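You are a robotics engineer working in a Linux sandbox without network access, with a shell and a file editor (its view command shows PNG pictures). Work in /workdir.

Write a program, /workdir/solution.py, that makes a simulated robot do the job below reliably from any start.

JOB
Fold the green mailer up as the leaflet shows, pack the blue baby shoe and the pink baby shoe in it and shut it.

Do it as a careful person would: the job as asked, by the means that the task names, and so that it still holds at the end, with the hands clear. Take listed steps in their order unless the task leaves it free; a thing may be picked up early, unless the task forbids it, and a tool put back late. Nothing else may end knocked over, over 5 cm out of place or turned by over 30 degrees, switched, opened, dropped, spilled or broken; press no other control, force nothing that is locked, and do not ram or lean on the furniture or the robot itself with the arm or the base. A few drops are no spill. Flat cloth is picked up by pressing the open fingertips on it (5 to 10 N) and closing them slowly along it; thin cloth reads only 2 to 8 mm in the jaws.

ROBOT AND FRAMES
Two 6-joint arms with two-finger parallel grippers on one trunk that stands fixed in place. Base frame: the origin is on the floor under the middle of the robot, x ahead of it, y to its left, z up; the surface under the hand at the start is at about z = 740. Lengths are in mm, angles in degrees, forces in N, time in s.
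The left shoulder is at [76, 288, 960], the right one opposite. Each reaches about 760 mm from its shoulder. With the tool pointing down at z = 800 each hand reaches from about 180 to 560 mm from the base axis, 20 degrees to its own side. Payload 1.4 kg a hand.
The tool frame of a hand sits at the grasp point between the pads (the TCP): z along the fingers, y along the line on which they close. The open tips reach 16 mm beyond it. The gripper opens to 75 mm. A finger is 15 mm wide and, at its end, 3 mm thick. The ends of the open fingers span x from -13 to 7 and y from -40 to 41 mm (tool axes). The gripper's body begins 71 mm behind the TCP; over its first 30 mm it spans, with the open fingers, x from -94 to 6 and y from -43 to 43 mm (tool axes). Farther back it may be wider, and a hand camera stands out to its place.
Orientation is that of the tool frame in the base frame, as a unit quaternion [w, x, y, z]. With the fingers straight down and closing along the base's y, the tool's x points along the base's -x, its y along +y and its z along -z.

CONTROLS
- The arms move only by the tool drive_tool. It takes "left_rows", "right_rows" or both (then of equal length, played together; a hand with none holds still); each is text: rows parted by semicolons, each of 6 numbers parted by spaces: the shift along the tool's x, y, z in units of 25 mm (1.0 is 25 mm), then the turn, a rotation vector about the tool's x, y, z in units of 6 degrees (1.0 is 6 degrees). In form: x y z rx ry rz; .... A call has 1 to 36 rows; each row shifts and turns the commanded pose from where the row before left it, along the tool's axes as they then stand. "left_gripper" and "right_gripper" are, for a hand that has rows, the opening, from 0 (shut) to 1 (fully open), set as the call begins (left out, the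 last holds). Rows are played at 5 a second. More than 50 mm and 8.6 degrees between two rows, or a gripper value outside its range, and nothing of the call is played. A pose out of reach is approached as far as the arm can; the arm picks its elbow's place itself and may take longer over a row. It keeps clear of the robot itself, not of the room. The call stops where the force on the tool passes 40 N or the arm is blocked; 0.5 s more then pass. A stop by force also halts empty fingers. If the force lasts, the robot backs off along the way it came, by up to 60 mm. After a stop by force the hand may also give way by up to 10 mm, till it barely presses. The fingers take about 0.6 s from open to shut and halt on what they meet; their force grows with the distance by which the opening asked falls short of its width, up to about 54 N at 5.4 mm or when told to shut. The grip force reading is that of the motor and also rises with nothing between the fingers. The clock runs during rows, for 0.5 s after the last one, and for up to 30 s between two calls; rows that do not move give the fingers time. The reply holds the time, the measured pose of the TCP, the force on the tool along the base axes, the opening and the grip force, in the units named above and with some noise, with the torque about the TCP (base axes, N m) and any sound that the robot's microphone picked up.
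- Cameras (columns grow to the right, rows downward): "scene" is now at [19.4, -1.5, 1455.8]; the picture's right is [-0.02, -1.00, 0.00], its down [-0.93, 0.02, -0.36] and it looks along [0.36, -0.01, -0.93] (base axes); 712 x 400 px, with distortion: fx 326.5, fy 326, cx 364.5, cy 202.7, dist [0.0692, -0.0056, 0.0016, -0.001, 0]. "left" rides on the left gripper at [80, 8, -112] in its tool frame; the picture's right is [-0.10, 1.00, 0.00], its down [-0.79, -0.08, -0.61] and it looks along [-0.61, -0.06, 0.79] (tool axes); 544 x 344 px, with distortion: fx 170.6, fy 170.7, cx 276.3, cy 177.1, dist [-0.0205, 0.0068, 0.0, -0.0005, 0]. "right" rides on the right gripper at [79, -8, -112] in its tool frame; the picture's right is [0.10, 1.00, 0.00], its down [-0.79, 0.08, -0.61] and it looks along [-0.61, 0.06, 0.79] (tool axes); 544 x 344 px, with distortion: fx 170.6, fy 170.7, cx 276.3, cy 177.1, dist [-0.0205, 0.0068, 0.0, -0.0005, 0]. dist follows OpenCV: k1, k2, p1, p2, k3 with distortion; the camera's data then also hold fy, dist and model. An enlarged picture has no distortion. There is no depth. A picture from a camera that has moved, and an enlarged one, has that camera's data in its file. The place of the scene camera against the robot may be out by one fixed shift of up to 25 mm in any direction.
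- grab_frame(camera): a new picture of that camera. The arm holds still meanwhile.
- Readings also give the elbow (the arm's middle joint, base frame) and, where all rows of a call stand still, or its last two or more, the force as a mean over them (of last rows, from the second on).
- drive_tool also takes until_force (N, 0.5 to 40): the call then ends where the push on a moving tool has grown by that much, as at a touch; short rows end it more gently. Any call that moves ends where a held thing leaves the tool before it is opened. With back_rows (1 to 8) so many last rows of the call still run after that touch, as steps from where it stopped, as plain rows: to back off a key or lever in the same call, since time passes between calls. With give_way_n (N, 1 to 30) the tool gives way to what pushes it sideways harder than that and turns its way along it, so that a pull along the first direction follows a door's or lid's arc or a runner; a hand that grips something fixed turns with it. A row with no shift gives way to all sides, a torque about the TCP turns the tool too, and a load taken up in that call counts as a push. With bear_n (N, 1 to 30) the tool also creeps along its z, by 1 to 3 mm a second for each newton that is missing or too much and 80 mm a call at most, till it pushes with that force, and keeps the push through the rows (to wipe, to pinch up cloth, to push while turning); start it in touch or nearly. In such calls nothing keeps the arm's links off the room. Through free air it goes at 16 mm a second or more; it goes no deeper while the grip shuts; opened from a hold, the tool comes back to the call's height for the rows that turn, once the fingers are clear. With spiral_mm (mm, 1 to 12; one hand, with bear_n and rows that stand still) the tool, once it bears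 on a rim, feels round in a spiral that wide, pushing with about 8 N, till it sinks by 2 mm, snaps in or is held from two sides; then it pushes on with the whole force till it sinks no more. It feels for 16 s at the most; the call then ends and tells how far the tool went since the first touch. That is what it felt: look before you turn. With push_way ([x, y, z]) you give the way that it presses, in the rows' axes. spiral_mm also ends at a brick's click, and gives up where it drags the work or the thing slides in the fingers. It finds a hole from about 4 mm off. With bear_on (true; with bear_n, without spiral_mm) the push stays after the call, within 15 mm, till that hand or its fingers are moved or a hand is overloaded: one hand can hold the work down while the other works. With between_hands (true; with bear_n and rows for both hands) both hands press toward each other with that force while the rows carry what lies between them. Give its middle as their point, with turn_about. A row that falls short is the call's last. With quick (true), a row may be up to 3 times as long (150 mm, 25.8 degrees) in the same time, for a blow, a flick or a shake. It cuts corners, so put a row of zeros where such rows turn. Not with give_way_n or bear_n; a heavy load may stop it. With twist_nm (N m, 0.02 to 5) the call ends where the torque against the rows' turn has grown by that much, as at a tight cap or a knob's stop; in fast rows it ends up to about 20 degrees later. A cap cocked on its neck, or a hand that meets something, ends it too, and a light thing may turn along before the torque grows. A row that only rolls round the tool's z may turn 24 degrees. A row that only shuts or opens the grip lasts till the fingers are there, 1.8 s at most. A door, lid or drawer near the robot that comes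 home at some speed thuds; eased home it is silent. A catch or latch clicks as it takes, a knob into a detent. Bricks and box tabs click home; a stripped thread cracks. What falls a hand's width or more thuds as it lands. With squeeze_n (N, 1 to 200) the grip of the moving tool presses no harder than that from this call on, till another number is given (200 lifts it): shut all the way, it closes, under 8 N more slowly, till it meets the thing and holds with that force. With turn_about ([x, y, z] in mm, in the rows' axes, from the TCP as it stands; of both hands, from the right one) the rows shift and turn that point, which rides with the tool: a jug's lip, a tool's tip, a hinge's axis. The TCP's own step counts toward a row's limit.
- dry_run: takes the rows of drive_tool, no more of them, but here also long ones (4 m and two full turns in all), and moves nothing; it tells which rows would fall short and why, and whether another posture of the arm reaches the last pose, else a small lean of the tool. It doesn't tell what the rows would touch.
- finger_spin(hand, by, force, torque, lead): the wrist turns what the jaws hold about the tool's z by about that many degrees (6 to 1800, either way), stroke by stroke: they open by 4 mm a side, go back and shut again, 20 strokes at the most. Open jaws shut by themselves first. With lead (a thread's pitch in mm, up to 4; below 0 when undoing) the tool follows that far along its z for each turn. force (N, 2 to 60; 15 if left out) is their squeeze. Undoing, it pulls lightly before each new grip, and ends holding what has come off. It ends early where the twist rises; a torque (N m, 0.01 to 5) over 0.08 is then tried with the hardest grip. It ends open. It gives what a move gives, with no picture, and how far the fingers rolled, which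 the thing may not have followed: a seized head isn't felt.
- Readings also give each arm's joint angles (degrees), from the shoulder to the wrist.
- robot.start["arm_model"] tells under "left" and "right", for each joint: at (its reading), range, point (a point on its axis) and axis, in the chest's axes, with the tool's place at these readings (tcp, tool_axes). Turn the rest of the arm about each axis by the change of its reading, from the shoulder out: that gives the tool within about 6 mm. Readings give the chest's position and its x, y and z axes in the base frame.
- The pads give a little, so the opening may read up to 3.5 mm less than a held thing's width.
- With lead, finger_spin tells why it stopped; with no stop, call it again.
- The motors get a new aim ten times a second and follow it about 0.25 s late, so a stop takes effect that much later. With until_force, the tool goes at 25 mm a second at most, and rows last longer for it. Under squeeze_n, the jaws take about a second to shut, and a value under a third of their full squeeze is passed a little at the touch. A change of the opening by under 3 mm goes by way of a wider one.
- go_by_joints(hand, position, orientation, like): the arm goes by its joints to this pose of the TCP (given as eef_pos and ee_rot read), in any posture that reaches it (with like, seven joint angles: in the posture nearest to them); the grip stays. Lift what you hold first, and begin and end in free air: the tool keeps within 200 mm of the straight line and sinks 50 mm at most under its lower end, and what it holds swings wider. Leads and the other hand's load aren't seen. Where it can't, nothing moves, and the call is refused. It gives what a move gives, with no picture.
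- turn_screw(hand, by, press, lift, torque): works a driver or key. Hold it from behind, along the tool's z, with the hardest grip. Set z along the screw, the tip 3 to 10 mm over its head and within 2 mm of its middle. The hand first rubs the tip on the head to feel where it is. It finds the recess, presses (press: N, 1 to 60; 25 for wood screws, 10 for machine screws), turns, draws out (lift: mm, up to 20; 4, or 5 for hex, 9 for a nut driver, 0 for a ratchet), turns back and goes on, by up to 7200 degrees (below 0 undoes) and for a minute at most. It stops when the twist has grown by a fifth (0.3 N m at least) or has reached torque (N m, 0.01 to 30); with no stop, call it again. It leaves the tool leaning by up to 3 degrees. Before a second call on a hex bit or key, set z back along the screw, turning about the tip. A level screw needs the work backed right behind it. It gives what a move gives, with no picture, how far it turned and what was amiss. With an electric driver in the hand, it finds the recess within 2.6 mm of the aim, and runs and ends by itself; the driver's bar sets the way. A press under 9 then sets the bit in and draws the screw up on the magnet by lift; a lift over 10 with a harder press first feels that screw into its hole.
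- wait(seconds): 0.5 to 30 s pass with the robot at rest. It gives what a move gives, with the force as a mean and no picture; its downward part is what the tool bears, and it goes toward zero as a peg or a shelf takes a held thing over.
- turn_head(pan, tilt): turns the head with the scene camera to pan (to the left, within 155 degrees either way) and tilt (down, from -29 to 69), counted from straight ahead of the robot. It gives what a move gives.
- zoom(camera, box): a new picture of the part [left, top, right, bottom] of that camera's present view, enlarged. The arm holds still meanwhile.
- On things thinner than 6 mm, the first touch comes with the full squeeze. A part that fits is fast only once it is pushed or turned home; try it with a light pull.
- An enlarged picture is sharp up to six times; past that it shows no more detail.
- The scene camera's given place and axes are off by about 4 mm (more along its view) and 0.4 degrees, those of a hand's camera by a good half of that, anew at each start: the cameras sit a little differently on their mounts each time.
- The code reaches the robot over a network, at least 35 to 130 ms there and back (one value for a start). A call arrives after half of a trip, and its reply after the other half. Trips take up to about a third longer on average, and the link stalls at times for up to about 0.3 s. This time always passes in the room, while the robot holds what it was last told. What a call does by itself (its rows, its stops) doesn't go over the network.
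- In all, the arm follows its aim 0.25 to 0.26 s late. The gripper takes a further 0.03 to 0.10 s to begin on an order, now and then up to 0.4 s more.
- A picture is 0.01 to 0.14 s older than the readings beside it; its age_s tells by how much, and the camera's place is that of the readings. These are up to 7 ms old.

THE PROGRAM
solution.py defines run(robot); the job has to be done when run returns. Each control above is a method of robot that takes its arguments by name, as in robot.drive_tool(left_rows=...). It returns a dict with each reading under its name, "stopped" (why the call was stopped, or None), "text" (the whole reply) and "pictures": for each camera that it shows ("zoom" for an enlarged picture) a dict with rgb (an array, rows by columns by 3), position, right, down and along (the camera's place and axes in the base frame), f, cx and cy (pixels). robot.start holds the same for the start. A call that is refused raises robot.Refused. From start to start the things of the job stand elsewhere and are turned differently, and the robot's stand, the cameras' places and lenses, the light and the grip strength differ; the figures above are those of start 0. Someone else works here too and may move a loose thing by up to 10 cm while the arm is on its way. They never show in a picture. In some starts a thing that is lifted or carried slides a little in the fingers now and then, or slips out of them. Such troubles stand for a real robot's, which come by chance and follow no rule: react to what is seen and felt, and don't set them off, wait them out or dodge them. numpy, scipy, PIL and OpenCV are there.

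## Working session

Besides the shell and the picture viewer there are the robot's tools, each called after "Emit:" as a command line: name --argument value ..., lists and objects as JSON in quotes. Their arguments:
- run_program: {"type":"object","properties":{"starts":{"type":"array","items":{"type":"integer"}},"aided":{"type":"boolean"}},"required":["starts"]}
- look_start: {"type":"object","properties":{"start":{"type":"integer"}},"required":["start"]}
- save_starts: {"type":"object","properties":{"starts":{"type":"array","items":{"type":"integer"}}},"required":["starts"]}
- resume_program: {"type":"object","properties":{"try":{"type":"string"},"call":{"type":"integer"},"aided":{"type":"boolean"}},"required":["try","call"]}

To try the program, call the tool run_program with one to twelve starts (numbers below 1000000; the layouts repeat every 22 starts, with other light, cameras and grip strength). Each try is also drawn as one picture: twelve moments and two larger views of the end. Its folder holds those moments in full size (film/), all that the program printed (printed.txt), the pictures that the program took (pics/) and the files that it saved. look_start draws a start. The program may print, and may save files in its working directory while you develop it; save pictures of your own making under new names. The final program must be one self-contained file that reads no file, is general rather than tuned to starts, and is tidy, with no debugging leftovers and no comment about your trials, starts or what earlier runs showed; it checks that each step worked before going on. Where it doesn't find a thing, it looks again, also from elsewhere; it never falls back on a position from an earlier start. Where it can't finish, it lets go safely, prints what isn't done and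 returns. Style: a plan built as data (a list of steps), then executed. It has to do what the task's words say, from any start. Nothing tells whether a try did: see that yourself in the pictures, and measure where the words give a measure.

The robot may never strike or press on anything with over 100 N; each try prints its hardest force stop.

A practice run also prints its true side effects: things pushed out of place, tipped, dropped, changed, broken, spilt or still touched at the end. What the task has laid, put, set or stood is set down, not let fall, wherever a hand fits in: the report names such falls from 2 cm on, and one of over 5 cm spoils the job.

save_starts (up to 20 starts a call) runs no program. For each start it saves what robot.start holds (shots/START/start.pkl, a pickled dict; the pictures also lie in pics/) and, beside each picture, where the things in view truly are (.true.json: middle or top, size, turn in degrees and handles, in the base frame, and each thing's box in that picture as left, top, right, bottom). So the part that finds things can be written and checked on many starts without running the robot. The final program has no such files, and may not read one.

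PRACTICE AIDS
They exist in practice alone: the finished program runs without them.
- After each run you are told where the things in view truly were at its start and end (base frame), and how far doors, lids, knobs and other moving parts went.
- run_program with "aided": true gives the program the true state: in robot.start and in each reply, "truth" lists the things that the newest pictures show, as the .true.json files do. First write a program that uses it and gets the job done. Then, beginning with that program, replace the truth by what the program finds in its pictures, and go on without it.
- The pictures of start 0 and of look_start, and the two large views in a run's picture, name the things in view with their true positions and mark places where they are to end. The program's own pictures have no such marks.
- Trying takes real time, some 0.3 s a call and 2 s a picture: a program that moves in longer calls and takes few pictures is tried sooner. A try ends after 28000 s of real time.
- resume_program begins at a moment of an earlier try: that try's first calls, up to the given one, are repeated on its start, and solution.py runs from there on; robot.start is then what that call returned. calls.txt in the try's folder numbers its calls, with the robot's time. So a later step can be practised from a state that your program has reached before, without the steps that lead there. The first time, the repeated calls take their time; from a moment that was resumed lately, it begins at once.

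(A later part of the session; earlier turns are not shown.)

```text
truly, parts that move: green mailer right front ear turns from 90 (shut) to 0 (open) degrees: -0 at the start, -25 to 158.1 on the way, 89.6 at the end; green mailer right wall top turns from 90 (shut) to 0 (open) degrees: 0 at the start, -0.3 to 80.1 on the way, 72.2 at the end; green mailer right outer wall turns from 90 (shut) to 0 (open) degrees: -0 at the start, -0.1 to 90.4 on the way, 89.8 at the end; green mailer right inner wall turns from 90 (shut) to 0 (open) degrees: 0 at the start, -0.1 to 137.7 on the way, 107 at the end; green mailer front wall turns from 90 (shut) to 0 (open) degrees: 0 at the start, 0 to 147.1 on the way, 87.9 at the end; green mailer right back ear turns from 90 (shut) to 0 (open) degrees: 0 at the start, -18.2 to 149.2 on the way, 89.6 at the end; green mailer back wall turns from 90 (shut) to 0 (open) degrees: -0 at the start, -0.1 to 144.3 on the way, 88.6 at the end; green mailer left front ear turns from 90 (shut) to 0 (open) degrees: -0 at the start, -25 to 155.6 on the way, 89.6 at the end
Trouble in the step 'lift the edge of the front flap': it measures front 5 degrees.
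Trouble in the step 'fold the left wall over the ears until it clicks': a move was cut short (stopped in row 5 (left hand): the force on the tool passed its limit at 40 N (the readings are from after the stop); the commanded pose is now the measured one).
Trouble in the step 'shut the lid with its tuck inside': it measures lid 55 degrees.
Trouble in the step 'shut the lid with its tuck inside': it measures lid 54 degrees.
gave up at 20

start 116: the program ran to its end; ended at 1231 s after 649 calls; force stops 0; side effects: none; picture: runs/096_start116/film.png
truly, at the start (base frame, mm): green mailer middle [443.0, 74.0, 741.0], turned -155.0 degrees; blue baby shoe middle [455.0, 422.0, 768.0], turned 132.0 degrees; green mailer inside top [445.0, 71.0, 743.0], turned -155.0 degrees; pink baby shoe middle [340.0, -367.0, 768.0], turned 80.0 degrees; yellow duster middle [355.0, -550.0, 757.0]; green mailer front wall middle [400.0, 165.0, 741.0], turned to 0.0 degrees (shut 90.0, open 0.0); green mailer right front ear middle [298.0, 115.0, 741.0], turned to -0.0 degrees (shut 90.0, open 0.0); green mailer left front ear middle [503.0, 213.0, 741.0], turned to -0.0 degrees (shut 90.0, open 0.0); green mailer right outer wall middle [330.0, 21.0, 741.0], turned to 0.0 degrees (shut 90.0, open 0.0); green mailer right wall top middle [294.0, 4.0, 741.0], turned to 0.0 degrees (shut 90.0, open 0.0); green mailer left outer wall middle [556.0, 128.0, 741.0], turned to 0.0 degrees (shut 90.0, open 0.0); green mailer right inner wall middle [258.0, -13.0, 741.0], turned to 0.0 degrees (shut 90.0, open 0.0); green mailer back wall middle [486.0, -17.0, 741.0], turned to -0.0 degrees (shut 90.0, open 0.0); green mailer left wall top middle [592.0, 145.0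, 741.0], turned to 0.0 degrees (shut 90.0, open 0.0); green mailer right back ear middle [382.0, -64.0, 741.0], turned to 0.0 degrees (shut 90.0, open 0.0); green mailer left inner wall middle [627.0, 161.0, 741.0], turned to 0.0 degrees (shut 90.0, open 0.0)
truly, at the end (base frame, mm): green mailer middle [409.0, 7.0, 741.0], turned -91.0 degrees; blue baby shoe middle [437.0, 0.0, 771.0], turned 88.0 degrees; green mailer inside top [413.0, 7.0, 743.0], turned -91.0 degrees; pink baby shoe middle [387.0, 11.0, 771.0], turned -92.0 degrees; yellow duster middle [355.0, -550.0, 757.0]; green mailer left wall top middle [411.0, 92.0, 815.0], turned to 77.3 degrees (shut 90.0, open 0.0); green mailer left front ear middle [372.0, 93.0, 780.0], turned to 89.6 degrees (shut 90.0, open 0.0); green mailer left outer wall middle [411.0, 96.0, 778.0], turned to 89.7 degrees (shut 90.0, open 0.0); green mailer left inner wall middle [411.0, 89.0, 780.0], turned to 102.0 degrees (shut 90.0, open 0.0); green mailer left lid wing middle [419.0, 82.0, 785.0], turned to 93.6 degrees (shut 90.0, open 0.0); green mailer right wall top middle [408.0, -78.0, 815.0], turned to 76.1 degrees (shut 90.0, open 0.0); green mailer left back ear middle [449.0, 92.0, 779.0], turned to 89.6 degrees (shut 90.0, open 0.0); green mailer right front ear middle [368.0, -77.0, 780.0], turned to 89.6 degrees (shut 90.0, open 0.0); green mailer right outer wall middle [407.0, -81.0, 778.0], turned to 89.7 degrees (shut 90.0, open 0.0)
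truly, parts that move: green mailer front wall turns from 90 (shut) to 0 (open) degrees: 0 at the start, 0 to 147.4 on the way, 83.7 at the end; green mailer right front ear turns from 90 (shut) to 0 (open) degrees: -0 at the start, -26 to 155.9 on the way, 89.6 at the end; green mailer left front ear turns from 90 (shut) to 0 (open) degrees: -0 at the start, -26 to 152.7 on the way, 89.6 at the end; green mailer right outer wall turns from 90 (shut) to 0 (open) degrees: 0 at the start, -0.1 to 90.8 on the way, 89.7 at the end; green mailer right wall top turns from 90 (shut) to 0 (open) degrees: 0 at the start, -0.1 to 80.6 on the way, 76.1 at the end; green mailer left outer wall turns from 90 (shut) to 0 (open) degrees: 0 at the start, -0.1 to 90.7 on the way, 89.7 at the end; green mailer right inner wall turns from 90 (shut) to 0 (open) degrees: 0 at the start, 0 to 129.7 on the way, 103.2 at the end; green mailer back wall turns from 90 (shut) to 0 (open) degrees: -0 at the start, -0.1 to 143.9 on the way, 85.5 at the end
Trouble in the step 'lift the edge of the left inner flap': it measures left inner 3 degrees.
Trouble in the step 'lift the edge of the front flap': it measures front 6 degrees.

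start 118: the program ran to its end; ended at 1264 s after 646 calls; force stops 0; side effects: none; picture: runs/096_start118/film.png
truly, at the start (base frame, mm): green mailer middle [413.0, 105.0, 741.0], turned -52.0 degrees; blue baby shoe middle [447.0, 395.0, 768.0], turned 67.0 degrees; green mailer inside top [416.0, 108.0, 743.0], turned -52.0 degrees; pink baby shoe middle [416.0, -344.0, 768.0], turned -26.0 degrees; green mailer left outer wall middle [335.0, 203.0, 741.0], turned to 0.0 degrees (shut 90.0, open 0.0); green mailer left wall top middle [310.0, 235.0, 741.0], turned to 0.0 degrees (shut 90.0, open 0.0); green mailer left back ear middle [420.0, 256.0, 741.0], turned to 0.0 degrees (shut 90.0, open 0.0); green mailer left inner wall middle [286.0, 265.0, 741.0], turned to 0.0 degrees (shut 90.0, open 0.0); green mailer right front ear middle [406.0, -45.0, 741.0], turned to -0.0 degrees (shut 90.0, open 0.0); green mailer left front ear middle [264.0, 133.0, 741.0], turned to -0.0 degrees (shut 90.0, open 0.0); green mailer front wall middle [334.0, 43.0, 741.0], turned to 0.0 degrees (shut 90.0, open 0.0); green mailer back wall middle [492.0, 168.0, 741.0], turned to -0.0 degrees (shut 90.0, open 0.0); green mailer left lid wing middle [504.0, 311.0, 741.0], turned to 0.0 degrees (shut 90.0, open 0.0); green mailer right outer wall middle [491.0, 8.0, 741.0], turned to 0.0 degrees (shut 90.0, open 0.0); green mailer right wall top middle [515.0, -24.0, 741.0], turned to 0.0 degrees (shut 90.0, open 0.0); green mailer lid middle [569.0, 229.0, 741.0], turned to -0.0 degrees (shut 90.0, open 0.0)
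truly, at the end (base frame, mm): green mailer middle [394.0, 79.0, 741.0], turned -90.0 degrees; blue baby shoe middle [423.0, 82.0, 771.0], turned -88.0 degrees; green mailer inside top [398.0, 79.0, 743.0], turned -90.0 degrees; pink baby shoe middle [370.0, 82.0, 771.0], turned 87.0 degrees; yellow duster middle [305.0, -550.0, 757.0]; green mailer left wall top middle [393.0, 164.0, 815.0], turned to 77.5 degrees (shut 90.0, open 0.0); green mailer left front ear middle [357.0, 164.0, 778.0], turned to 89.6 degrees (shut 90.0, open 0.0); green mailer left outer wall middle [393.0, 168.0, 778.0], turned to 89.7 degrees (shut 90.0, open 0.0); green mailer left inner wall middle [393.0, 161.0, 780.0], turned to 101.8 degrees (shut 90.0, open 0.0); green mailer left lid wing middle [397.0, 156.0, 785.0], turned to 90.1 degrees (shut 90.0, open 0.0); green mailer left back ear middle [429.0, 164.0, 777.0], turned to 89.6 degrees (shut 90.0, open 0.0); leaflet middle [633.0, -352.0, 873.0], turned -82.0 degrees; green mailer lid middle [397.0, 79.0, 812.0], turned to 93.3 degrees (shut 90.0, open 0.0); green mailer front wall middle [328.0, 79.0, 778.0], turned to 87.8 degrees (shut 90.0, open 0.0); green mailer tuck flap middle [333.0, 79.0, 777.0], turned to 86.2 degrees (shut 90.0, open 0.0); green mailer back wall middle [458.0, 79.0, 778.0], turned to 88.9 degrees (shut 90.0, open 0.0)
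truly, parts that move: green mailer left outer wall turns from 90 (shut) to 0 (open) degrees: 0 at the start, -0.1 to 90.4 on the way, 89.7 at the end; green mailer left wall top turns from 90 (shut) to 0 (open) degrees: 0 at the start, -0.1 to 80.8 on the way, 77.5 at the end; green mailer left back ear turns from 90 (shut) to 0 (open) degrees: 0 at the start, -18.2 to 142.4 on the way, 89.6 at the end; green mailer left inner wall turns from 90 (shut) to 0 (open) degrees: 0 at the start, 0 to 137.7 on the way, 101.8 at the end; green mailer right front ear turns from 90 (shut) to 0 (open) degrees: -0 at the start, -25.2 to 158.2 on the way, 89.6 at the end; green mailer left front ear turns from 90 (shut) to 0 (open) degrees: -0 at the start, -25.2 to 153.9 on the way, 89.6 at the end; green mailer front wall turns from 90 (shut) to 0 (open) degrees: 0 at the start, 0 to 147.1 on the way, 87.8 at the end; green mailer back wall turns from 90 (shut) to 0 (open) degrees: -0 at the start, -0 to 144.3 on the way, 88.9 at the end
Trouble in the step 'lift the edge of the front flap': it measures front 5 degrees.

start 123: the program ran to its end; ended at 1233 s after 633 calls; force stops 0; side effects: none; picture: runs/096_start123/film.png
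truly, at the start (base frame, mm): green mailer middle [426.0, 119.0, 741.0], turned -76.0 degrees; blue baby shoe middle [559.0, 469.0, 768.0], turned -179.0 degrees; green mailer inside top [430.0, 120.0, 743.0], turned -76.0 degrees; pink baby shoe middle [538.0, -248.0, 768.0], turned 1.0 degrees; green mailer left front ear middle [302.0, 206.0, 741.0], turned to -0.0 degrees (shut 90.0, open 0.0); green mailer left outer wall middle [396.0, 241.0, 741.0], turned to 0.0 degrees (shut 90.0, open 0.0); green mailer left wall top middle [386.0, 279.0, 741.0], turned to 0.0 degrees (shut 90.0, open 0.0); green mailer left inner wall middle [377.0, 318.0, 741.0], turned to 0.0 degrees (shut 90.0, open 0.0); green mailer front wall middle [328.0, 95.0, 741.0], turned to 0.0 degrees (shut 90.0, open 0.0); yellow duster middle [455.0, -500.0, 757.0]; green mailer left back ear middle [495.0, 254.0, 741.0], turned to 0.0 degrees (shut 90.0, open 0.0); green mailer back wall middle [523.0, 144.0, 741.0], turned to -0.0 degrees (shut 90.0, open 0.0); green mailer right front ear middle [357.0, -15.0, 741.0], turned to -0.0 degrees (shut 90.0, open 0.0); green mailer right outer wall middle [456.0, -2.0, 741.0], turned to 0.0 degrees (shut 90.0, open 0.0); green mailer left lid wing middle [595.0, 269.0, 741.0], turned to 0.0 degrees (shut 90.0, open 0.0); green mailer right back ear middle [549.0, 33.0, 741.0], turned to 0.0 degrees (shut 90.0, open 0.0)
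truly, at the end (base frame, mm): green mailer middle [415.0, 33.0, 741.0], turned -90.0 degrees; blue baby shoe middle [442.0, 27.0, 771.0], turned 92.0 degrees; green mailer inside top [419.0, 33.0, 743.0], turned -90.0 degrees; pink baby shoe middle [390.0, 34.0, 771.0], turned 89.0 degrees; yellow duster middle [455.0, -500.0, 757.0]; green mailer left wall top middle [415.0, 118.0, 815.0], turned to 76.8 degrees (shut 90.0, open 0.0); green mailer left front ear middle [378.0, 118.0, 778.0], turned to 89.6 degrees (shut 90.0, open 0.0); green mailer left outer wall middle [415.0, 121.0, 778.0], turned to 89.7 degrees (shut 90.0, open 0.0); green mailer left inner wall middle [415.0, 114.0, 780.0], turned to 102.5 degrees (shut 90.0, open 0.0); green mailer left lid wing middle [419.0, 108.0, 785.0], turned to 93.1 degrees (shut 90.0, open 0.0); green mailer left back ear middle [451.0, 118.0, 778.0], turned to 89.6 degrees (shut 90.0, open 0.0); green mailer right wall top middle [415.0, -52.0, 815.0], turned to 75.9 degrees (shut 90.0, open 0.0)
truly, parts that move: green mailer left front ear turns from 90 (shut) to 0 (open) degrees: -0 at the start, -22.5 to 154.7 on the way, 89.6 at the end; green mailer left outer wall turns from 90 (shut) to 0 (open) degrees: 0 at the start, -0.1 to 90.4 on the way, 89.7 at the end; green mailer left wall top turns from 90 (shut) to 0 (open) degrees: 0 at the start, -0.1 to 80.2 on the way, 76.8 at the end; green mailer left inner wall turns from 90 (shut) to 0 (open) degrees: 0 at the start, -0.1 to 137.6 on the way, 102.5 at the end; green mailer front wall turns from 90 (shut) to 0 (open) degrees: 0 at the start, -0.1 to 146.2 on the way, 87.3 at the end; green mailer left back ear turns from 90 (shut) to 0 (open) degrees: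 0 at the start, -17.8 to 149.1 on the way, 89.6 at the end; green mailer back wall turns from 90 (shut) to 0 (open) degrees: -0 at the start, -0.1 to 144.1 on the way, 88.2 at the end; green mailer right front ear turns from 90 (shut) to 0 (open) degrees: -0 at the start, -22.5 to 155.9 on the way, 89.6 at the end

start 124: the program ran to its end; ended at 1380 s after 723 calls; force stops 0; side effects: none; picture: runs/096_start124/film.png
truly, at the start (base frame, mm): green mailer middle [502.0, -160.0, 741.0], turned 19.0 degrees; blue baby shoe middle [343.0, 278.0, 768.0], turned -44.0 degrees; green mailer inside top [500.0, -156.0, 743.0], turned 19.0 degrees; pink baby shoe middle [305.0, -538.0, 768.0], turned -23.0 degrees; yellow duster middle [355.0, -700.0, 757.0]; green mailer tuck flap middle [405.0, 118.0, 741.0], turned to -0.0 degrees (shut 90.0, open 0.0); green mailer left inner wall middle [309.0, -227.0, 741.0], turned to 0.0 degrees (shut 90.0, open 0.0); green mailer left front ear middle [427.0, -291.0, 741.0], turned to -0.0 degrees (shut 90.0, open 0.0); green mailer left wall top middle [346.0, -214.0, 741.0], turned to 0.0 degrees (shut 90.0, open 0.0); green mailer lid middle [436.0, 28.0, 741.0], turned to -0.0 degrees (shut 90.0, open 0.0); green mailer left outer wall middle [384.0, -201.0, 741.0], turned to 0.0 degrees (shut 90.0, open 0.0)
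truly, at the end (base frame, mm): green mailer middle [390.0, 8.0, 741.0], turned -89.0 degrees; blue baby shoe middle [416.0, 9.0, 771.0], turned 87.0 degrees; green mailer inside top [394.0, 8.0, 743.0], turned -89.0 degrees; yellow duster middle [355.0, -700.0, 757.0]; green mailer left wall top middle [389.0, 93.0, 815.0], turned to 77.2 degrees (shut 90.0, open 0.0); green mailer left front ear middle [353.0, 92.0, 778.0], turned to 89.6 degrees (shut 90.0, open 0.0); leaflet middle [655.0, -570.0, 873.0], turned -75.0 degrees; green mailer left outer wall middle [389.0, 96.0, 778.0], turned to 89.7 degrees (shut 90.0, open 0.0); green mailer right wall top middle [392.0, -77.0, 815.0], turned to 75.2 degrees (shut 90.0, open 0.0); green mailer left inner wall middle [389.0, 89.0, 780.0], turned to 102.1 degrees (shut 90.0, open 0.0); green mailer left lid wing middle [393.0, 84.0, 785.0], turned to 92.2 degrees (shut 90.0, open 0.0); green mailer right front ear middle [356.0, -78.0, 778.0], turned to 89.6 degrees (shut 90.0, open 0.0); green mailer left back ear middle [425.0, 94.0, 777.0], turned to 89.6 degrees (shut 90.0, open 0.0); green mailer right outer wall middle [392.0, -81.0, 778.0], turned to 89.8 degrees (shut 90.0, open 0.0); green mailer right inner wall middle [392.0, -74.0, 780.0], turned to 104.0 degrees (shut 90.0, open 0.0); green mailer right lid wing middle [396.0, -68.0, 785.0], turned to 93.0 degrees (shut 90.0, open 0.0)
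truly, parts that move: green mailer tuck flap turns from 90 (shut) to 0 (open) degrees: -0 at the start, -0.1 to 116.3 on the way, 85.8 at the end; green mailer left inner wall turns from 90 (shut) to 0 (open) degrees: 0 at the start, 0 to 137.5 on the way, 102.1 at the end; green mailer left front ear turns from 90 (shut) to 0 (open) degrees: -0 at the start, -26.9 to 154.7 on the way, 89.6 at the end; green mailer left wall top turns from 90 (shut) to 0 (open) degrees: 0 at the start, -0.5 to 80.6 on the way, 77.2 at the end; green mailer lid turns from 90 (shut) to 0 (open) degrees: -0 at the start, -7.7 to 93.7 on the way, 93.6 at the end; green mailer left outer wall turns from 90 (shut) to 0 (open) degrees: 0 at the start, -0.7 to 90.4 on the way, 89.7 at the end; green mailer front wall turns from 90 (shut) to 0 (open) degrees: 0 at the start, 0 to 147.7 on the way, 88.1 at the end; green mailer left back ear turns from 90 (shut) to 0 (open) degrees: 0 at the start, -15.7 to 145.8 on the way, 89.6 at the end
Trouble in the step 'set aside the shoes that are in the way': the fingers shut beside the blue shoe.
Trouble in the step 'lift the edge of the left inner flap': it measures left inner 1 degrees.
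Trouble in the step 'lift the edge of the front flap': it measures front 6 degrees.

start 127: the program ran to its end; ended at 1274 s after 673 calls; force stops 0; side effects: none; picture: runs/096_start127/film.png
truly, at the start (base frame, mm): green mailer middle [486.0, 44.0, 741.0], turned 129.0 degrees; blue baby shoe middle [528.0, 386.0, 768.0], turned -147.0 degrees; green mailer inside top [483.0, 42.0, 743.0], turned 129.0 degrees; pink baby shoe middle [592.0, -239.0, 768.0], turned 32.0 degrees; green mailer right wall top middle [383.0, 172.0, 741.0], turned to 0.0 degrees (shut 90.0, open 0.0); green mailer right inner wall middle [358.0, 203.0, 741.0], turned to 0.0 degrees (shut 90.0, open 0.0); green mailer right outer wall middle [408.0, 141.0, 741.0], turned to 0.0 degrees (shut 90.0, open 0.0); yellow duster middle [455.0, -500.0, 757.0]; green mailer right back ear middle [338.0, 70.0, 741.0], turned to 0.0 degrees (shut 90.0, open 0.0); green mailer right front ear middle [492.0, 195.0, 741.0], turned to -0.0 degrees (shut 90.0, open 0.0); green mailer right lid wing middle [265.0, -1.0, 741.0], turned to 0.0 degrees (shut 90.0, open 0.0); green mailer back wall middle [408.0, -19.0, 741.0], turned to -0.0 degrees (shut 90.0, open 0.0); green mailer front wall middle [564.0, 107.0, 741.0], turned to 0.0 degrees (shut 90.0, open 0.0); green mailer lid middle [331.0, -81.0, 741.0], turned to -0.0 degrees (shut 90.0, open 0.0); green mailer left back ear middle [481.0, -107.0, 741.0], turned to 0.0 degrees (shut 90.0, open 0.0); green mailer left outer wall middle [565.0, -53.0, 741.0], turned to -0.0 degrees (shut 90.0, open 0.0)
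truly, at the end (base frame, mm): green mailer middle [410.0, 12.0, 741.0], turned -90.0 degrees; blue baby shoe middle [439.0, 8.0, 771.0], turned 86.0 degrees; green mailer inside top [414.0, 12.0, 743.0], turned -90.0 degrees; pink baby shoe middle [387.0, 15.0, 771.0], turned 87.0 degrees; yellow duster middle [455.0, -500.0, 757.0]; green mailer left wall top middle [410.0, 97.0, 815.0], turned to 76.8 degrees (shut 90.0, open 0.0); green mailer left front ear middle [373.0, 97.0, 778.0], turned to 89.6 degrees (shut 90.0, open 0.0); green mailer left outer wall middle [410.0, 100.0, 778.0], turned to 89.7 degrees (shut 90.0, open 0.0); green mailer left inner wall middle [410.0, 93.0, 780.0], turned to 102.5 degrees (shut 90.0, open 0.0); green mailer left lid wing middle [415.0, 88.0, 785.0], turned to 92.2 degrees (shut 90.0, open 0.0); green mailer right wall top middle [410.0, -73.0, 815.0], turned to 75.2 degrees (shut 90.0, open 0.0); green mailer left back ear middle [446.0, 97.0, 778.0], turned to 89.6 degrees (shut 90.0, open 0.0); green mailer right front ear middle [374.0, -73.0, 778.0], turned to 89.6 degrees (shut 90.0, open 0.0); green mailer right outer wall middle [410.0, -77.0, 778.0], turned to 89.8 degrees (shut 90.0, open 0.0)
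truly, parts that move: green mailer right wall top turns from 90 (shut) to 0 (open) degrees: 0 at the start, -0.1 to 80.3 on the way, 75.2 at the end; green mailer right inner wall turns from 90 (shut) to 0 (open) degrees: 0 at the start, 0 to 138 on the way, 104.1 at the end; green mailer right outer wall turns from 90 (shut) to 0 (open) degrees: 0 at the start, -0.1 to 90.4 on the way, 89.8 at the end; green mailer right back ear turns from 90 (shut) to 0 (open) degrees: 0 at the start, -18.3 to 148 on the way, 89.6 at the end; green mailer right front ear turns from 90 (shut) to 0 (open) degrees: -0 at the start, -23.6 to 155.7 on the way, 89.6 at the end; green mailer right lid wing turns from 90 (shut) to 0 (open) degrees: 0 at the start, 0 to 156.2 on the way, 93.2 at the end; green mailer back wall turns from 90 (shut) to 0 (open) degrees: -0 at the start, -0.2 to 144.3 on the way, 88.1 at the end; green mailer front wall turns from 90 (shut) to 0 (open) degrees: 0 at the start, 0 to 146.6 on the way, 87.6 at the end

start 129: the program ran to its end; ended at 1391 s after 723 calls; force stops 1, the hardest at 40 N; side effects: none; picture: runs/096_start129/film.png
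truly, at the start (base frame, mm): green mailer middle [459.0, 28.0, 741.0], turned 32.0 degrees; blue baby shoe middle [581.0, 346.0, 768.0], turned -69.0 degrees; green mailer inside top [457.0, 31.0, 743.0], turned 32.0 degrees; pink baby shoe middle [466.0, -256.0, 768.0], turned -68.0 degrees; green mailer left inner wall middle [287.0, -81.0, 741.0], turned to 0.0 degrees (shut 90.0, open 0.0); green mailer left wall top middle [320.0, -60.0, 741.0], turned to 0.0 degrees (shut 90.0, open 0.0); green mailer left outer wall middle [353.0, -39.0, 741.0], turned to 0.0 degrees (shut 90.0, open 0.0); green mailer left back ear middle [310.0, 51.0, 741.0], turned to 0.0 degrees (shut 90.0, open 0.0); green mailer left front ear middle [416.0, -117.0, 741.0], turned to -0.0 degrees (shut 90.0, open 0.0); green mailer left lid wing middle [264.0, 141.0, 741.0], turned to 0.0 degrees (shut 90.0, open 0.0); green mailer back wall middle [405.0, 113.0, 741.0], turned to -0.0 degrees (shut 90.0, open 0.0); green mailer tuck flap middle [302.0, 277.0, 741.0], turned to -0.0 degrees (shut 90.0, open 0.0); green mailer front wall middle [513.0, -57.0, 741.0], turned to 0.0 degrees (shut 90.0, open 0.0); green mailer lid middle [353.0, 196.0, 741.0], turned to -0.0 degrees (shut 90.0, open 0.0); green mailer right lid wing middle [441.0, 252.0, 741.0], turned to 0.0 degrees (shut 90.0, open 0.0); green mailer right back ear middle [503.0, 172.0, 741.0], turned to 0.0 degrees (shut 90.0, open 0.0)
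truly, at the end (base frame, mm): green mailer middle [411.0, 22.0, 741.0], turned -87.0 degrees; green mailer inside top [415.0, 22.0, 743.0], turned -87.0 degrees; yellow duster middle [405.0, -600.0, 757.0]; green mailer left wall top middle [407.0, 107.0, 815.0], turned to 77.3 degrees (shut 90.0, open 0.0); green mailer left front ear middle [369.0, 105.0, 779.0], turned to 89.6 degrees (shut 90.0, open 0.0); green mailer left outer wall middle [407.0, 110.0, 778.0], turned to 89.7 degrees (shut 90.0, open 0.0); green mailer left inner wall middle [407.0, 103.0, 780.0], turned to 102.0 degrees (shut 90.0, open 0.0); green mailer left lid wing middle [412.0, 99.0, 785.0], turned to 90.6 degrees (shut 90.0, open 0.0); green mailer left back ear middle [443.0, 109.0, 778.0], turned to 89.6 degrees (shut 90.0, open 0.0)
truly, parts that move: green mailer left inner wall turns from 90 (shut) to 0 (open) degrees: 0 at the start, 0 to 137.6 on the way, 102 at the end; green mailer left wall top turns from 90 (shut) to 0 (open) degrees: 0 at the start, -0.1 to 80.4 on the way, 77.3 at the end; green mailer left outer wall turns from 90 (shut) to 0 (open) degrees: 0 at the start, -2.8 to 90.5 on the way, 89.7 at the end; green mailer left back ear turns from 90 (shut) to 0 (open) degrees: 0 at the start, -15.9 to 149.6 on the way, 89.6 at the end; green mailer left front ear turns from 90 (shut) to 0 (open) degrees: -0 at the start, -30.5 to 154.9 on the way, 89.6 at the end; green mailer left lid wing turns from 90 (shut) to 0 (open) degrees: 0 at the start, -6.3 to 151.9 on the way, 90.6 at the end; green mailer back wall turns from 90 (shut) to 0 (open) degrees: -0 at the start, -0.1 to 143.4 on the way, 87.7 at the end; green mailer tuck flap turns from 90 (shut) to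 0 (open) degrees: -0 at the start, -0 to 114 on the way, 84.9 at the end
Trouble in the step 'lift the edge of the front flap': it measures front 7 degrees.
Trouble in the step 'fold the right wall over the ears until it clicks': a move was cut short (stopped in row 2 (right hand): the force on the tool passed its limit at 40 N (the readings are from after the stop); the commanded pose is now the measured one).

start 131: the program ran to its end; ended at 1316 s after 685 calls; force stops 0; side effects: none; picture: runs/096_start131/film.png
truly, at the start (base frame, mm): green mailer middle [362.0, 70.0, 741.0], turned -155.0 degrees; blue baby shoe middle [347.0, 343.0, 768.0], turned 142.0 degrees; green mailer inside top [364.0, 66.0, 743.0], turned -155.0 degrees; pink baby shoe middle [317.0, -364.0, 768.0], turned -125.0 degrees; green mailer left front ear middle [423.0, 208.0, 741.0], turned to -0.0 degrees (shut 90.0, open 0.0); green mailer front wall middle [319.0, 160.0, 741.0], turned to 0.0 degrees (shut 90.0, open 0.0); green mailer right back ear middle [301.0, -69.0, 741.0], turned to 0.0 degrees (shut 90.0, open 0.0); green mailer right lid wing middle [352.0, -156.0, 741.0], turned to 0.0 degrees (shut 90.0, open 0.0); green mailer left outer wall middle [475.0, 123.0, 741.0], turned to 0.0 degrees (shut 90.0, open 0.0); green mailer left wall top middle [511.0, 140.0, 741.0], turned to 0.0 degrees (shut 90.0, open 0.0); green mailer back wall middle [405.0, -22.0, 741.0], turned to -0.0 degrees (shut 90.0, open 0.0); green mailer lid middle [447.0, -111.0, 741.0], turned to -0.0 degrees (shut 90.0, open 0.0); green mailer left inner wall middle [547.0, 156.0, 741.0], turned to 0.0 degrees (shut 90.0, open 0.0); green mailer right outer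 wall middle [249.0, 16.0, 741.0], turned to -0.0 degrees (shut 90.0, open 0.0); green mailer right wall top middle [213.0, 0.0, 741.0], turned to -0.0 degrees (shut 90.0, open 0.0); green mailer right front ear middle [217.0, 111.0, 741.0], turned to -0.0 degrees (shut 90.0, open 0.0)
truly, at the end (base frame, mm): green mailer middle [407.0, 35.0, 741.0], turned -89.0 degrees; blue baby shoe middle [434.0, 35.0, 771.0], turned 94.0 degrees; green mailer inside top [411.0, 35.0, 743.0], turned -89.0 degrees; pink baby shoe middle [384.0, 38.0, 771.0], turned -92.0 degrees; yellow duster middle [355.0, -600.0, 757.0]; green mailer left wall top middle [405.0, 120.0, 815.0], turned to 77.7 degrees (shut 90.0, open 0.0); green mailer left front ear middle [369.0, 119.0, 777.0], turned to 89.6 degrees (shut 90.0, open 0.0); green mailer left outer wall middle [405.0, 123.0, 778.0], turned to 89.7 degrees (shut 90.0, open 0.0); green mailer left inner wall middle [405.0, 116.0, 780.0], turned to 101.6 degrees (shut 90.0, open 0.0); green mailer left lid wing middle [408.0, 111.0, 785.0], turned to 92.5 degrees (shut 90.0, open 0.0); green mailer left back ear middle [440.0, 121.0, 777.0], turned to 89.6 degrees (shut 90.0, open 0.0); leaflet middle [677.0, -355.0, 873.0], turned -102.0 degrees
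truly, parts that move: green mailer left front ear turns from 90 (shut) to 0 (open) degrees: -0 at the start, -27.8 to 154.2 on the way, 89.6 at the end; green mailer front wall turns from 90 (shut) to 0 (open) degrees: 0 at the start, 0 to 148 on the way, 88.5 at the end; green mailer right back ear turns from 90 (shut) to 0 (open) degrees: 0 at the start, -19.4 to 145.8 on the way, 89.6 at the end; green mailer right lid wing turns from 90 (shut) to 0 (open) degrees: 0 at the start, 0 to 157 on the way, 93.6 at the end; green mailer left outer wall turns from 90 (shut) to 0 (open) degrees: 0 at the start, -0.1 to 90.4 on the way, 89.7 at the end; green mailer left wall top turns from 90 (shut) to 0 (open) degrees: 0 at the start, -0.3 to 80.2 on the way, 77.7 at the end; green mailer back wall turns from 90 (shut) to 0 (open) degrees: -0 at the start, -0.1 to 144.7 on the way, 89.4 at the end; green mailer lid turns from 90 (shut) to 0 (open) degrees: -0 at the start, -8.1 to 92.8 on the way, 92.8 at the end
Trouble in the step 'lift the edge of the front flap': it measures front 1 degrees.

start 125: the program ran to its end; ended at 1231 s after 656 calls; force stops 0; side effects: none; picture: runs/096_start125/film.png
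truly, at the start (base frame, mm): green mailer middle [443.0, -108.0, 741.0], turned 10.0 degrees; blue baby shoe middle [425.0, 320.0, 768.0], turned 151.0 degrees; green mailer inside top [442.0, -104.0, 743.0], turned 10.0 degrees; pink baby shoe middle [412.0, -431.0, 768.0], turned -132.0 degrees; green mailer left wall top middle [280.0, -136.0, 741.0], turned to 0.0 degrees (shut 90.0, open 0.0); green mailer left inner wall middle [242.0, -142.0, 741.0], turned to 0.0 degrees (shut 90.0, open 0.0); green mailer left outer wall middle [320.0, -129.0, 741.0], turned to 0.0 degrees (shut 90.0, open 0.0); green mailer left front ear middle [347.0, -225.0, 741.0], turned to -0.0 degrees (shut 90.0, open 0.0); green mailer left back ear middle [314.0, -29.0, 741.0], turned to 0.0 degrees (shut 90.0, open 0.0); green mailer front wall middle [460.0, -207.0, 741.0], turned to 0.0 degrees (shut 90.0, open 0.0); green mailer tuck flap middle [393.0, 182.0, 741.0], turned to -0.0 degrees (shut 90.0, open 0.0); green mailer back wall middle [426.0, -9.0, 741.0], turned to -0.0 degrees (shut 90.0, open 0.0); green mailer left lid wing middle [306.0, 71.0, 741.0], turned to 0.0 degrees (shut 90.0, open 0.0); green mailer right front ear middle [572.0, -187.0, 741.0], turned to -0.0 degrees (shut 90.0, open 0.0); green mailer right outer wall middle [566.0, -87.0, 741.0], turned to 0.0 degrees (shut 90.0, open 0.0); green mailer lid middle [409.0, 89.0, 741.0], turned to -0.0 degrees (shut 90.0, open 0.0)
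truly, at the end (base frame, mm): green mailer middle [392.0, 12.0, 741.0], turned -91.0 degrees; blue baby shoe middle [419.0, 6.0, 771.0], turned 92.0 degrees; green mailer inside top [396.0, 12.0, 743.0], turned -91.0 degrees; yellow duster middle [355.0, -600.0, 757.0]; green mailer left wall top middle [394.0, 97.0, 815.0], turned to 76.4 degrees (shut 90.0, open 0.0); green mailer left front ear middle [357.0, 97.0, 777.0], turned to 89.6 degrees (shut 90.0, open 0.0); green mailer left outer wall middle [394.0, 100.0, 778.0], turned to 89.8 degrees (shut 90.0, open 0.0); green mailer left inner wall middle [393.0, 93.0, 780.0], turned to 102.9 degrees (shut 90.0, open 0.0); green mailer left lid wing middle [397.0, 87.0, 785.0], turned to 93.0 degrees (shut 90.0, open 0.0); green mailer right wall top middle [391.0, -73.0, 815.0], turned to 76.9 degrees (shut 90.0, open 0.0); green mailer left back ear middle [429.0, 96.0, 777.0], turned to 89.6 degrees (shut 90.0, open 0.0); green mailer right front ear middle [355.0, -73.0, 777.0], turned to 89.6 degrees (shut 90.0, open 0.0); green mailer right outer wall middle [391.0, -77.0, 778.0], turned to 89.7 degrees (shut 90.0, open 0.0); green mailer right inner wall middle [391.0, -70.0, 780.0], turned to 102.4 degrees (shut 90.0, open 0.0)
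truly, parts that move: green mailer left wall top turns from 90 (shut) to 0 (open) degrees: 0 at the start, -0.2 to 80.3 on the way, 76.4 at the end; green mailer left inner wall turns from 90 (shut) to 0 (open) degrees: 0 at the start, 0 to 137.5 on the way, 102.9 at the end; green mailer left outer wall turns from 90 (shut) to 0 (open) degrees: 0 at the start, -0.1 to 90.4 on the way, 89.8 at the end; green mailer left front ear turns from 90 (shut) to 0 (open) degrees: -0 at the start, -27.8 to 156.2 on the way, 89.6 at the end; green mailer left back ear turns from 90 (shut) to 0 (open) degrees: 0 at the start, -17.4 to 146.7 on the way, 89.6 at the end; green mailer front wall turns from 90 (shut) to 0 (open) degrees: 0 at the start, 0 to 148.1 on the way, 88.4 at the end; green mailer tuck flap turns from 90 (shut) to 0 (open) degrees: -0 at the start, -0 to 119 on the way, 85.8 at the end; green mailer back wall turns from 90 (shut) to 0 (open) degrees: -0 at the start, -0.1 to 143.9 on the way, 88.6 at the end
Trouble in the step 'lift the edge of the front flap': it measures front 7 degrees.

start 111: the program ran to its end; ended at 1382 s after 740 calls; force stops 0; side effects: none; picture: runs/096_start111/film.png
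truly, at the start (base frame, mm): green mailer middle [433.0, 162.0, 741.0], turned -117.0 degrees; blue baby shoe middle [354.0, 403.0, 768.0], turned -23.0 degrees; green mailer inside top [437.0, 160.0, 743.0], turned -117.0 degrees; pink baby shoe middle [440.0, -321.0, 768.0], turned -150.0 degrees; yellow duster middle [405.0, -500.0, 757.0]; green mailer front wall middle [344.0, 207.0, 741.0], turned to 0.0 degrees (shut 90.0, open 0.0); green mailer right front ear middle [293.0, 105.0, 741.0], turned to -0.0 degrees (shut 90.0, open 0.0); green mailer right outer wall middle [377.0, 50.0, 741.0], turned to 0.0 degrees (shut 90.0, open 0.0); green mailer left front ear middle [396.0, 308.0, 741.0], turned to -0.0 degrees (shut 90.0, open 0.0); green mailer right wall top middle [359.0, 15.0, 741.0], turned to 0.0 degrees (shut 90.0, open 0.0); green mailer right inner wall middle [341.0, -20.0, 741.0], turned to 0.0 degrees (shut 90.0, open 0.0); green mailer left outer wall middle [489.0, 273.0, 741.0], turned to 0.0 degrees (shut 90.0, open 0.0); green mailer right back ear middle [470.0, 15.0, 741.0], turned to 0.0 degrees (shut 90.0, open 0.0); green mailer back wall middle [523.0, 116.0, 741.0], turned to -0.0 degrees (shut 90.0, open 0.0); green mailer left wall top middle [507.0, 309.0, 741.0], turned to 0.0 degrees (shut 90.0, open 0.0); green mailer left back ear middle [573.0, 219.0, 741.0], turned to 0.0 degrees (shut 90.0, open 0.0)
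truly, at the end (base frame, mm): green mailer middle [412.0, 15.0, 741.0], turned -90.0 degrees; blue baby shoe middle [438.0, 12.0, 771.0], turned -91.0 degrees; green mailer inside top [416.0, 15.0, 743.0], turned -90.0 degrees; pink baby shoe middle [389.0, 21.0, 771.0], turned -93.0 degrees; yellow duster middle [405.0, -500.0, 757.0]; green mailer left wall top middle [412.0, 100.0, 815.0], turned to 76.5 degrees (shut 90.0, open 0.0); green mailer left lid wing middle [411.0, 92.0, 828.0], turned to 89.1 degrees (shut 90.0, open 0.0); green mailer left front ear middle [376.0, 100.0, 778.0], turned to 89.6 degrees (shut 90.0, open 0.0); green mailer left outer wall middle [412.0, 103.0, 778.0], turned to 89.7 degrees (shut 90.0, open 0.0); green mailer right wall top middle [411.0, -71.0, 815.0], turned to 75.5 degrees (shut 90.0, open 0.0); green mailer left inner wall middle [412.0, 96.0, 780.0], turned to 102.7 degrees (shut 90.0, open 0.0); green mailer right lid wing middle [410.0, -61.0, 828.0], turned to 93.4 degrees (shut 90.0, open 0.0); green mailer right front ear middle [375.0, -70.0, 778.0], turned to 89.6 degrees (shut 90.0, open 0.0); green mailer right outer wall middle [411.0, -74.0, 778.0], turned to 89.8 degrees (shut 90.0, open 0.0); green mailer left back ear middle [448.0, 99.0, 777.0], turned to 89.6 degrees (shut 90.0, open 0.0); green mailer right inner wall middle [411.0, -67.0, 780.0], turned to 103.7 degrees (shut 90.0, open 0.0)
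truly, parts that move: green mailer front wall turns from 90 (shut) to 0 (open) degrees: 0 at the start, 0 to 147 on the way, 87.9 at the end; green mailer right front ear turns from 90 (shut) to 0 (open) degrees: -0 at the start, -24.8 to 155.7 on the way, 89.6 at the end; green mailer right outer wall turns from 90 (shut) to 0 (open) degrees: 0 at the start, -0.1 to 90.4 on the way, 89.8 at the end; green mailer left front ear turns from 90 (shut) to 0 (open) degrees: -0 at the start, -24.8 to 157.1 on the way, 89.6 at the end; green mailer right wall top turns from 90 (shut) to 0 (open) degrees: 0 at the start, -0.1 to 80.2 on the way, 75.5 at the end; green mailer right inner wall turns from 90 (shut) to 0 (open) degrees: 0 at the start, -0.2 to 137.2 on the way, 103.7 at the end; green mailer left outer wall turns from 90 (shut) to 0 (open) degrees: 0 at the start, -0.1 to 90.4 on the way, 89.7 at the end; green mailer right back ear turns from 90 (shut) to 0 (open) degrees: 0 at the start, -16.5 to 146.7 on the way, 89.6 at the end
Trouble in the step 'lift the edge of the right inner flap': it measures right inner 2 degrees.
Trouble in the step 'lift the edge of the front flap': it measures front 6 degrees.
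Trouble in the step 'shut the lid with its tuck inside': it measures lid 55 degrees.
Trouble in the step 'shut the lid with its tuck inside': it measures lid 54 degrees.
gave up at 20
```

```bash
cd /workdir/dev; ls; wc -l p*.py; cat build.py; ls /workdir | head -30
```

```text
build.py
col.py
d0.py
d1.py
e.py
e1.py
e2.py
e3.py
e4.py
e_box.py
e_cal.py
e_lid.py
e_walls.py
fake.py
geo.py
last.sh
ld.py
lg.sh
lib0.py
lib1.py
lib2.py
lib3.py
lk.py
ll.py
mk.sh
mont.py
p0.py
p1.py
p1_old.py
p2.py
p2_old.py
p3.py
p3_old.py
p4.py
p5.py
p5_old.py
p6.py
p6_092.bak
p7.py
p7_092.bak
pic.py
res.py
roll.py
roll2.py
s1.py
seat.py
sub.py
t1.py
t10.py
t11.py
t12.py
t13.py
t14.py
t15.py
t16.py
t17.py
t18.py
t19.py
t2.py
t20.py
t21.py
t22.py
t23.py
t24.py
t25.py
t26.py
t27.py
t28.py
t29.py
t3.py
t30.py
t31.py
t4.py
t5.py
t6.py
t7.py
t8.py
t9.py
t_r.py
tr.sh
util.py
x.py
x_092.bak
x_lid.py
    86 p0.py
   138 p1.py
   115 p1_old.py
   292 p2.py
   249 p2_old.py
   203 p3.py
   141 p3_old.py
    75 p4.py
   197 p5.py
    62 p5_old.py
   755 p6.py
   130 p7.py
     9 pic.py
  2452 total
#!/usr/bin/env python3
# build.py final | build.py LAST [run stage] : dev build (extra hooks in x.py)
import sys,glob,zlib,base64,subprocess,os
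src=''.join(open(f'/workdir/dev/p{k}.py').read() for k in range(8))
if sys.argv[1]!='final':
    r='None'
    if len(sys.argv)>2:
        run,name=sys.argv[2:4]; fs=sorted(glob.glob(f'/workdir/runs/{run}*/ck_{name}_*.pkl')); assert len(fs)==1,fs
        f=fs[0]; n=int(f[:-4].split('_')[-1]); r=repr((name,n,base64.b64encode(zlib.compress(open(f,'rb').read())).decode()))
        print('try',f.split('/')[-2],'call',n)
    src+=open('/workdir/dev/d1.py').read()+open('/workdir/dev/x.py').read()+f'\nLAST={sys.argv[1]}\nRESUME={r}\n'
open('/workdir/solution.py','w').write(src)
subprocess.run('python3 -m py_compile /workdir/solution.py; python3 -m pyflakes /workdir/solution.py 2>/dev/null',shell=True)
__pycache__
dev
pics
runs
shots
solution.py
start0
```

```bash
cd /workdir/dev; cat p7.py; cat x.py | head -80
```

```text
# ---------------------------------------------------------------- the plan

# work: what one hand does; hold: how the other hand holds the mailer meanwhile; least and most: the angles that creases
# have once the step is done; watch: the creases that may move in it, each with the span that it may move in; enough: the
# share of those angles with which the work can go on.
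Step = namedtuple("Step", "name hand work hold least watch most enough", defaults=(None, {}, None, {}, 0.9))

WALLS = {"back": (20, 105), "front": (10, 105), "lid": (-10, 25), "left wing": (-25, 100)}
UPRIGHT_LID = {"lid": (-10, 15), "tuck": (-5, 80)}
ANY_LID = {"lid": (-6, 98), "tuck": (30, 100), "left wing": (50, 110), "right wing": (50, 110)}
NEAR_SIDE, CLAMP, BACK_UP, PROP_LID = (Job.pin, ON_NEAR_SIDE), (Job.clamp,), (Job.back_up,), (Job.prop_lid,)
TUCK_STEP = Step("fold the tuck", "right", (Job.fold_tuck,), BACK_UP, {"tuck": 30}, UPRIGHT_LID)


def ears(side):
    return {f"{side} front ear": (-20, 110), f"{side} back ear": (-20, 110)}


def edge_stage(crease, hand, flap, pin, least):
    return [Step(f"lift the edge of the {crease} flap", hand, (Job.pry, flap), (Job.pin, pin), {crease: least}, {crease: (0, 50)})]


def wall_stage(wall, work):
    watch = {**WALLS, f"left {wall} ear": (-20, 5), f"right {wall} ear": (-20, 5)}
    return [Step(f"fold the {wall} wall up", "left", (work,), NEAR_SIDE, {wall: 70}, watch)]


def upright_steps(side, hold, least):
    return [Step("stand the back wall upright", "left", (Job.right_back,), NEAR_SIDE, {"back": least}, WALLS, enough=0.75),
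            Step("stand the front wall upright", side, (Job.right_front,), hold, {"front": least}, WALLS, enough=0.75)]


def ear_stage(side):
    watch = {**WALLS, **ears(side)}
    turns = [Step(f"fold the {side} {ear.wall} ear in", side, (Job.turn_ear, ear), NEAR_SIDE,
                  {f"{side} {ear.wall} ear": 80}, watch) for ear in (BACK_EAR, FRONT_EAR)]
    return [step for work in turns for step in (*upright_steps(side, NEAR_SIDE, 80), work)]


def side_step(side, hold):
    return Step(f"fold the {side} wall over the ears until it clicks", side, (Job.roll_side,), hold,
                {f"{side} outer": 78, f"{side} top": 78}, {**WALLS, f"{side} outer": (0, 100), f"{side} inner": (0, 130)})


def wing_step(side, least):
    return Step(f"fold the {side} wing", side, (Job.fold_wing,), CLAMP, {f"{side} wing": least},
                {**UPRIGHT_LID, f"{side} wing": (-25, 110)})


# Each stage is a list of steps. Steps that are done already are passed over; a stage that fails is begun again.
PLAN = [
    [Step("find the mailer", None, (Job.survey,))],
    [Step("learn the right arm's errors", "right", (Job.calibrate,))],
    [Step("learn the left arm's errors", "left", (Job.calibrate,))],
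    [Step("find the shoes and a place to work", None, (Job.plan_room,)),
     Step("set aside the shoes that are in the way", None, (Job.clear_way,)),
     Step("slide the mailer to that place", None, (Job.slide_blank,))],
] + [[Step("keep the mailer in its place", None, (Job.centre,)), *stage] for stage in (
    edge_stage("right inner", "right", INNER_EDGE, ON_FAR_SIDE, 10),
    edge_stage("left inner", "left", INNER_EDGE, ON_FAR_SIDE, 10),
    edge_stage("left wing", "left", WING_EDGE, ON_LID, 9),
    edge_stage("front", "left", FRONT_EDGE, ON_BASE_REAR, 20),
    [Step("lift the back wall", "left", (Job.lift_back,), (Job.pin, ON_BASE), {"back": 25}, {**WALLS, "back": (0, 70)})],
    wall_stage("back", Job.fold_back),
    wall_stage("front", Job.fold_front),
    ear_stage("left"),
    ear_stage("right"),
    [*upright_steps("left", NEAR_SIDE, 84), side_step("right", (Job.pin, IN_BOX))],
    [Step("lay the left wing back", "left", (Job.lay_wing,), CLAMP, {}, WALLS, {"left wing": 6}),
     side_step("left", CLAMP)],
    [Step("pack the blue shoe", None, (Job.pack, "blue"))],
    [Step("pack the pink shoe", None, (Job.pack, "pink"))],
    2 * [wing_step("left", 86)],
    2 * [wing_step("right", 86)],
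    [TUCK_STEP],
)] + [
    [Step("raise the lid", "right", (Job.raise_lid,), (Job.pin, ON_RIDGE), {}, ANY_LID, {"lid": 16}, 0.6),
     wing_step("left", 65), wing_step("right", 65), TUCK_STEP,
     Step("square the wings", None, (Job.square_wings,)),
     Step("shut the lid with its tuck inside", "right", (Job.shut_lid,), BACK_UP, {"lid": 78}, ANY_LID)],
]
ATTEMPTS = 5


def is_done(job, step, share=1.0):
    folds = job.mailer.folds
    return (all(folds[crease] >= share * least for crease, least in step.least.items())
            and all(folds[crease] * share <= most for crease, most in step.most.items()))


def carry_out(job, step):
    arm = step.hand and getattr(job.hands, step.hand)
    if step.watch:
        job.withdraw(arm)
        job.take_hold(job.hands.other(arm), step.hold)
    step.work[0](job, arm, *step.work[1:])
    if step.watch:
        job.withdraw(arm)
        job.look(step.watch)
    if not is_done(job, step, step.enough):
        raise FellShort("it measures " + ", ".join(f"{crease} {job.mailer.folds[crease]:.0f} degrees"
                                                   for crease in {**step.least, **step.most}))


def run_stage(job, stage):
    def needless(step):
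        return step.watch and is_done(job, step)

    for _ in range(ATTEMPTS):
        try:
            for step in stage:
                if not (needless(step) or needless(stage[-1])):
                    carry_out(job, step)
            return True
        except Failed as trouble:
            print(f"Trouble in the step '{step.name}': {trouble}.")
            if not isinstance(trouble, FellShort):
                job.recover(step.watch)
    return False


def run(robot):
    job = Job(robot)
    for number, stage in enumerate(PLAN):
        if not run_stage(job, stage):
            print("Not done: " + "; ".join(later[-1].name for later in PLAN[number:]) + ".")
            break
    job.clear_hands()
ATTEMPTS=3; KEEP_GOING=False
def _after_move(r,h,*a,**k):
    fn=[f.name for f in traceback.extract_stack()]
    for n in ('shut_lid',):
        if n in fn and 'withdraw' not in fn:
            j=DEVJOB[0]; j.eyes.mailer_view(j.mailer); T=j.robot.truth; a=h.right
            with open('lid.txt','a') as f: print(j.robot.n,*['%s=%d'%(abbr(short(k)),round(v['now'])) for k,v in T.items() if 'now' in v and k in j.robot.fresh and any(w in k for w in('lid','tuck','back wall'))],T['green mailer']['centre'][:2],T['green mailer']['yaw'],'e',h.where(a)-h.aimed(a),'F',h.felt(a),file=f)
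hook(Hands,'move_together',_after_move)
hook(Job,'filling',lambda r,j: log('  filling %.2f'%r))
_run_stage=run_stage
def run_stage(job,stage):
    global ATTEMPTS
    ATTEMPTS=2 if [s is stage for s in PLAN].index(True)>=17 else 5
    return _run_stage(job,stage)
def _w(r,h,s):
    fn=[f.name for f in traceback.extract_stack()]
    if {'fold_wing','raise_lid'}&set(fn): peek(DEVJOB[0],'held')
hook(Hands,'wait',_w)
hook(Job,'lid_from_aside',lambda r,j,a: log('  lid aside',r))
import os
START=int(re.findall(r'start(\d+)',os.getcwd()+' start0')[0]); PROVOKE={111:'tuck',114:'tuck'}.get(START); SHUTS=[]; ROLLS=[]
_on_panel=on_panel
def on_panel(panel,u,v,off,folds):
    fn=[f.name for f in traceback.extract_stack()]
    if PROVOKE=='wing' and 'fold_wing' in fn and not SHUTS and DEVJOB[0].hands.left in DEVJOB[0].holds: folds={**folds,'right wing':min(folds['right wing'],138)}
    return _on_panel(panel,u,v,off,folds)
_seat=Job.seat
Job.seat=lambda j,a,s: False if PROVOKE==a.name and ROLLS.count(a.name)==1 else _seat(j,a,s)
_co=carry_out; _SWING=LID_SWING
def carry_out(job,step):
    global LID_SWING
    if step.name.startswith('shut the lid'): SHUTS.append(1); LID_SWING=[(r[0],max(r[1],64),*r[2:]) for r in _SWING] if PROVOKE=='tuck' and len(SHUTS)==1 else _SWING
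    if 'clicks' in step.name: ROLLS.append(step.hand)
    _co(job,step)
```

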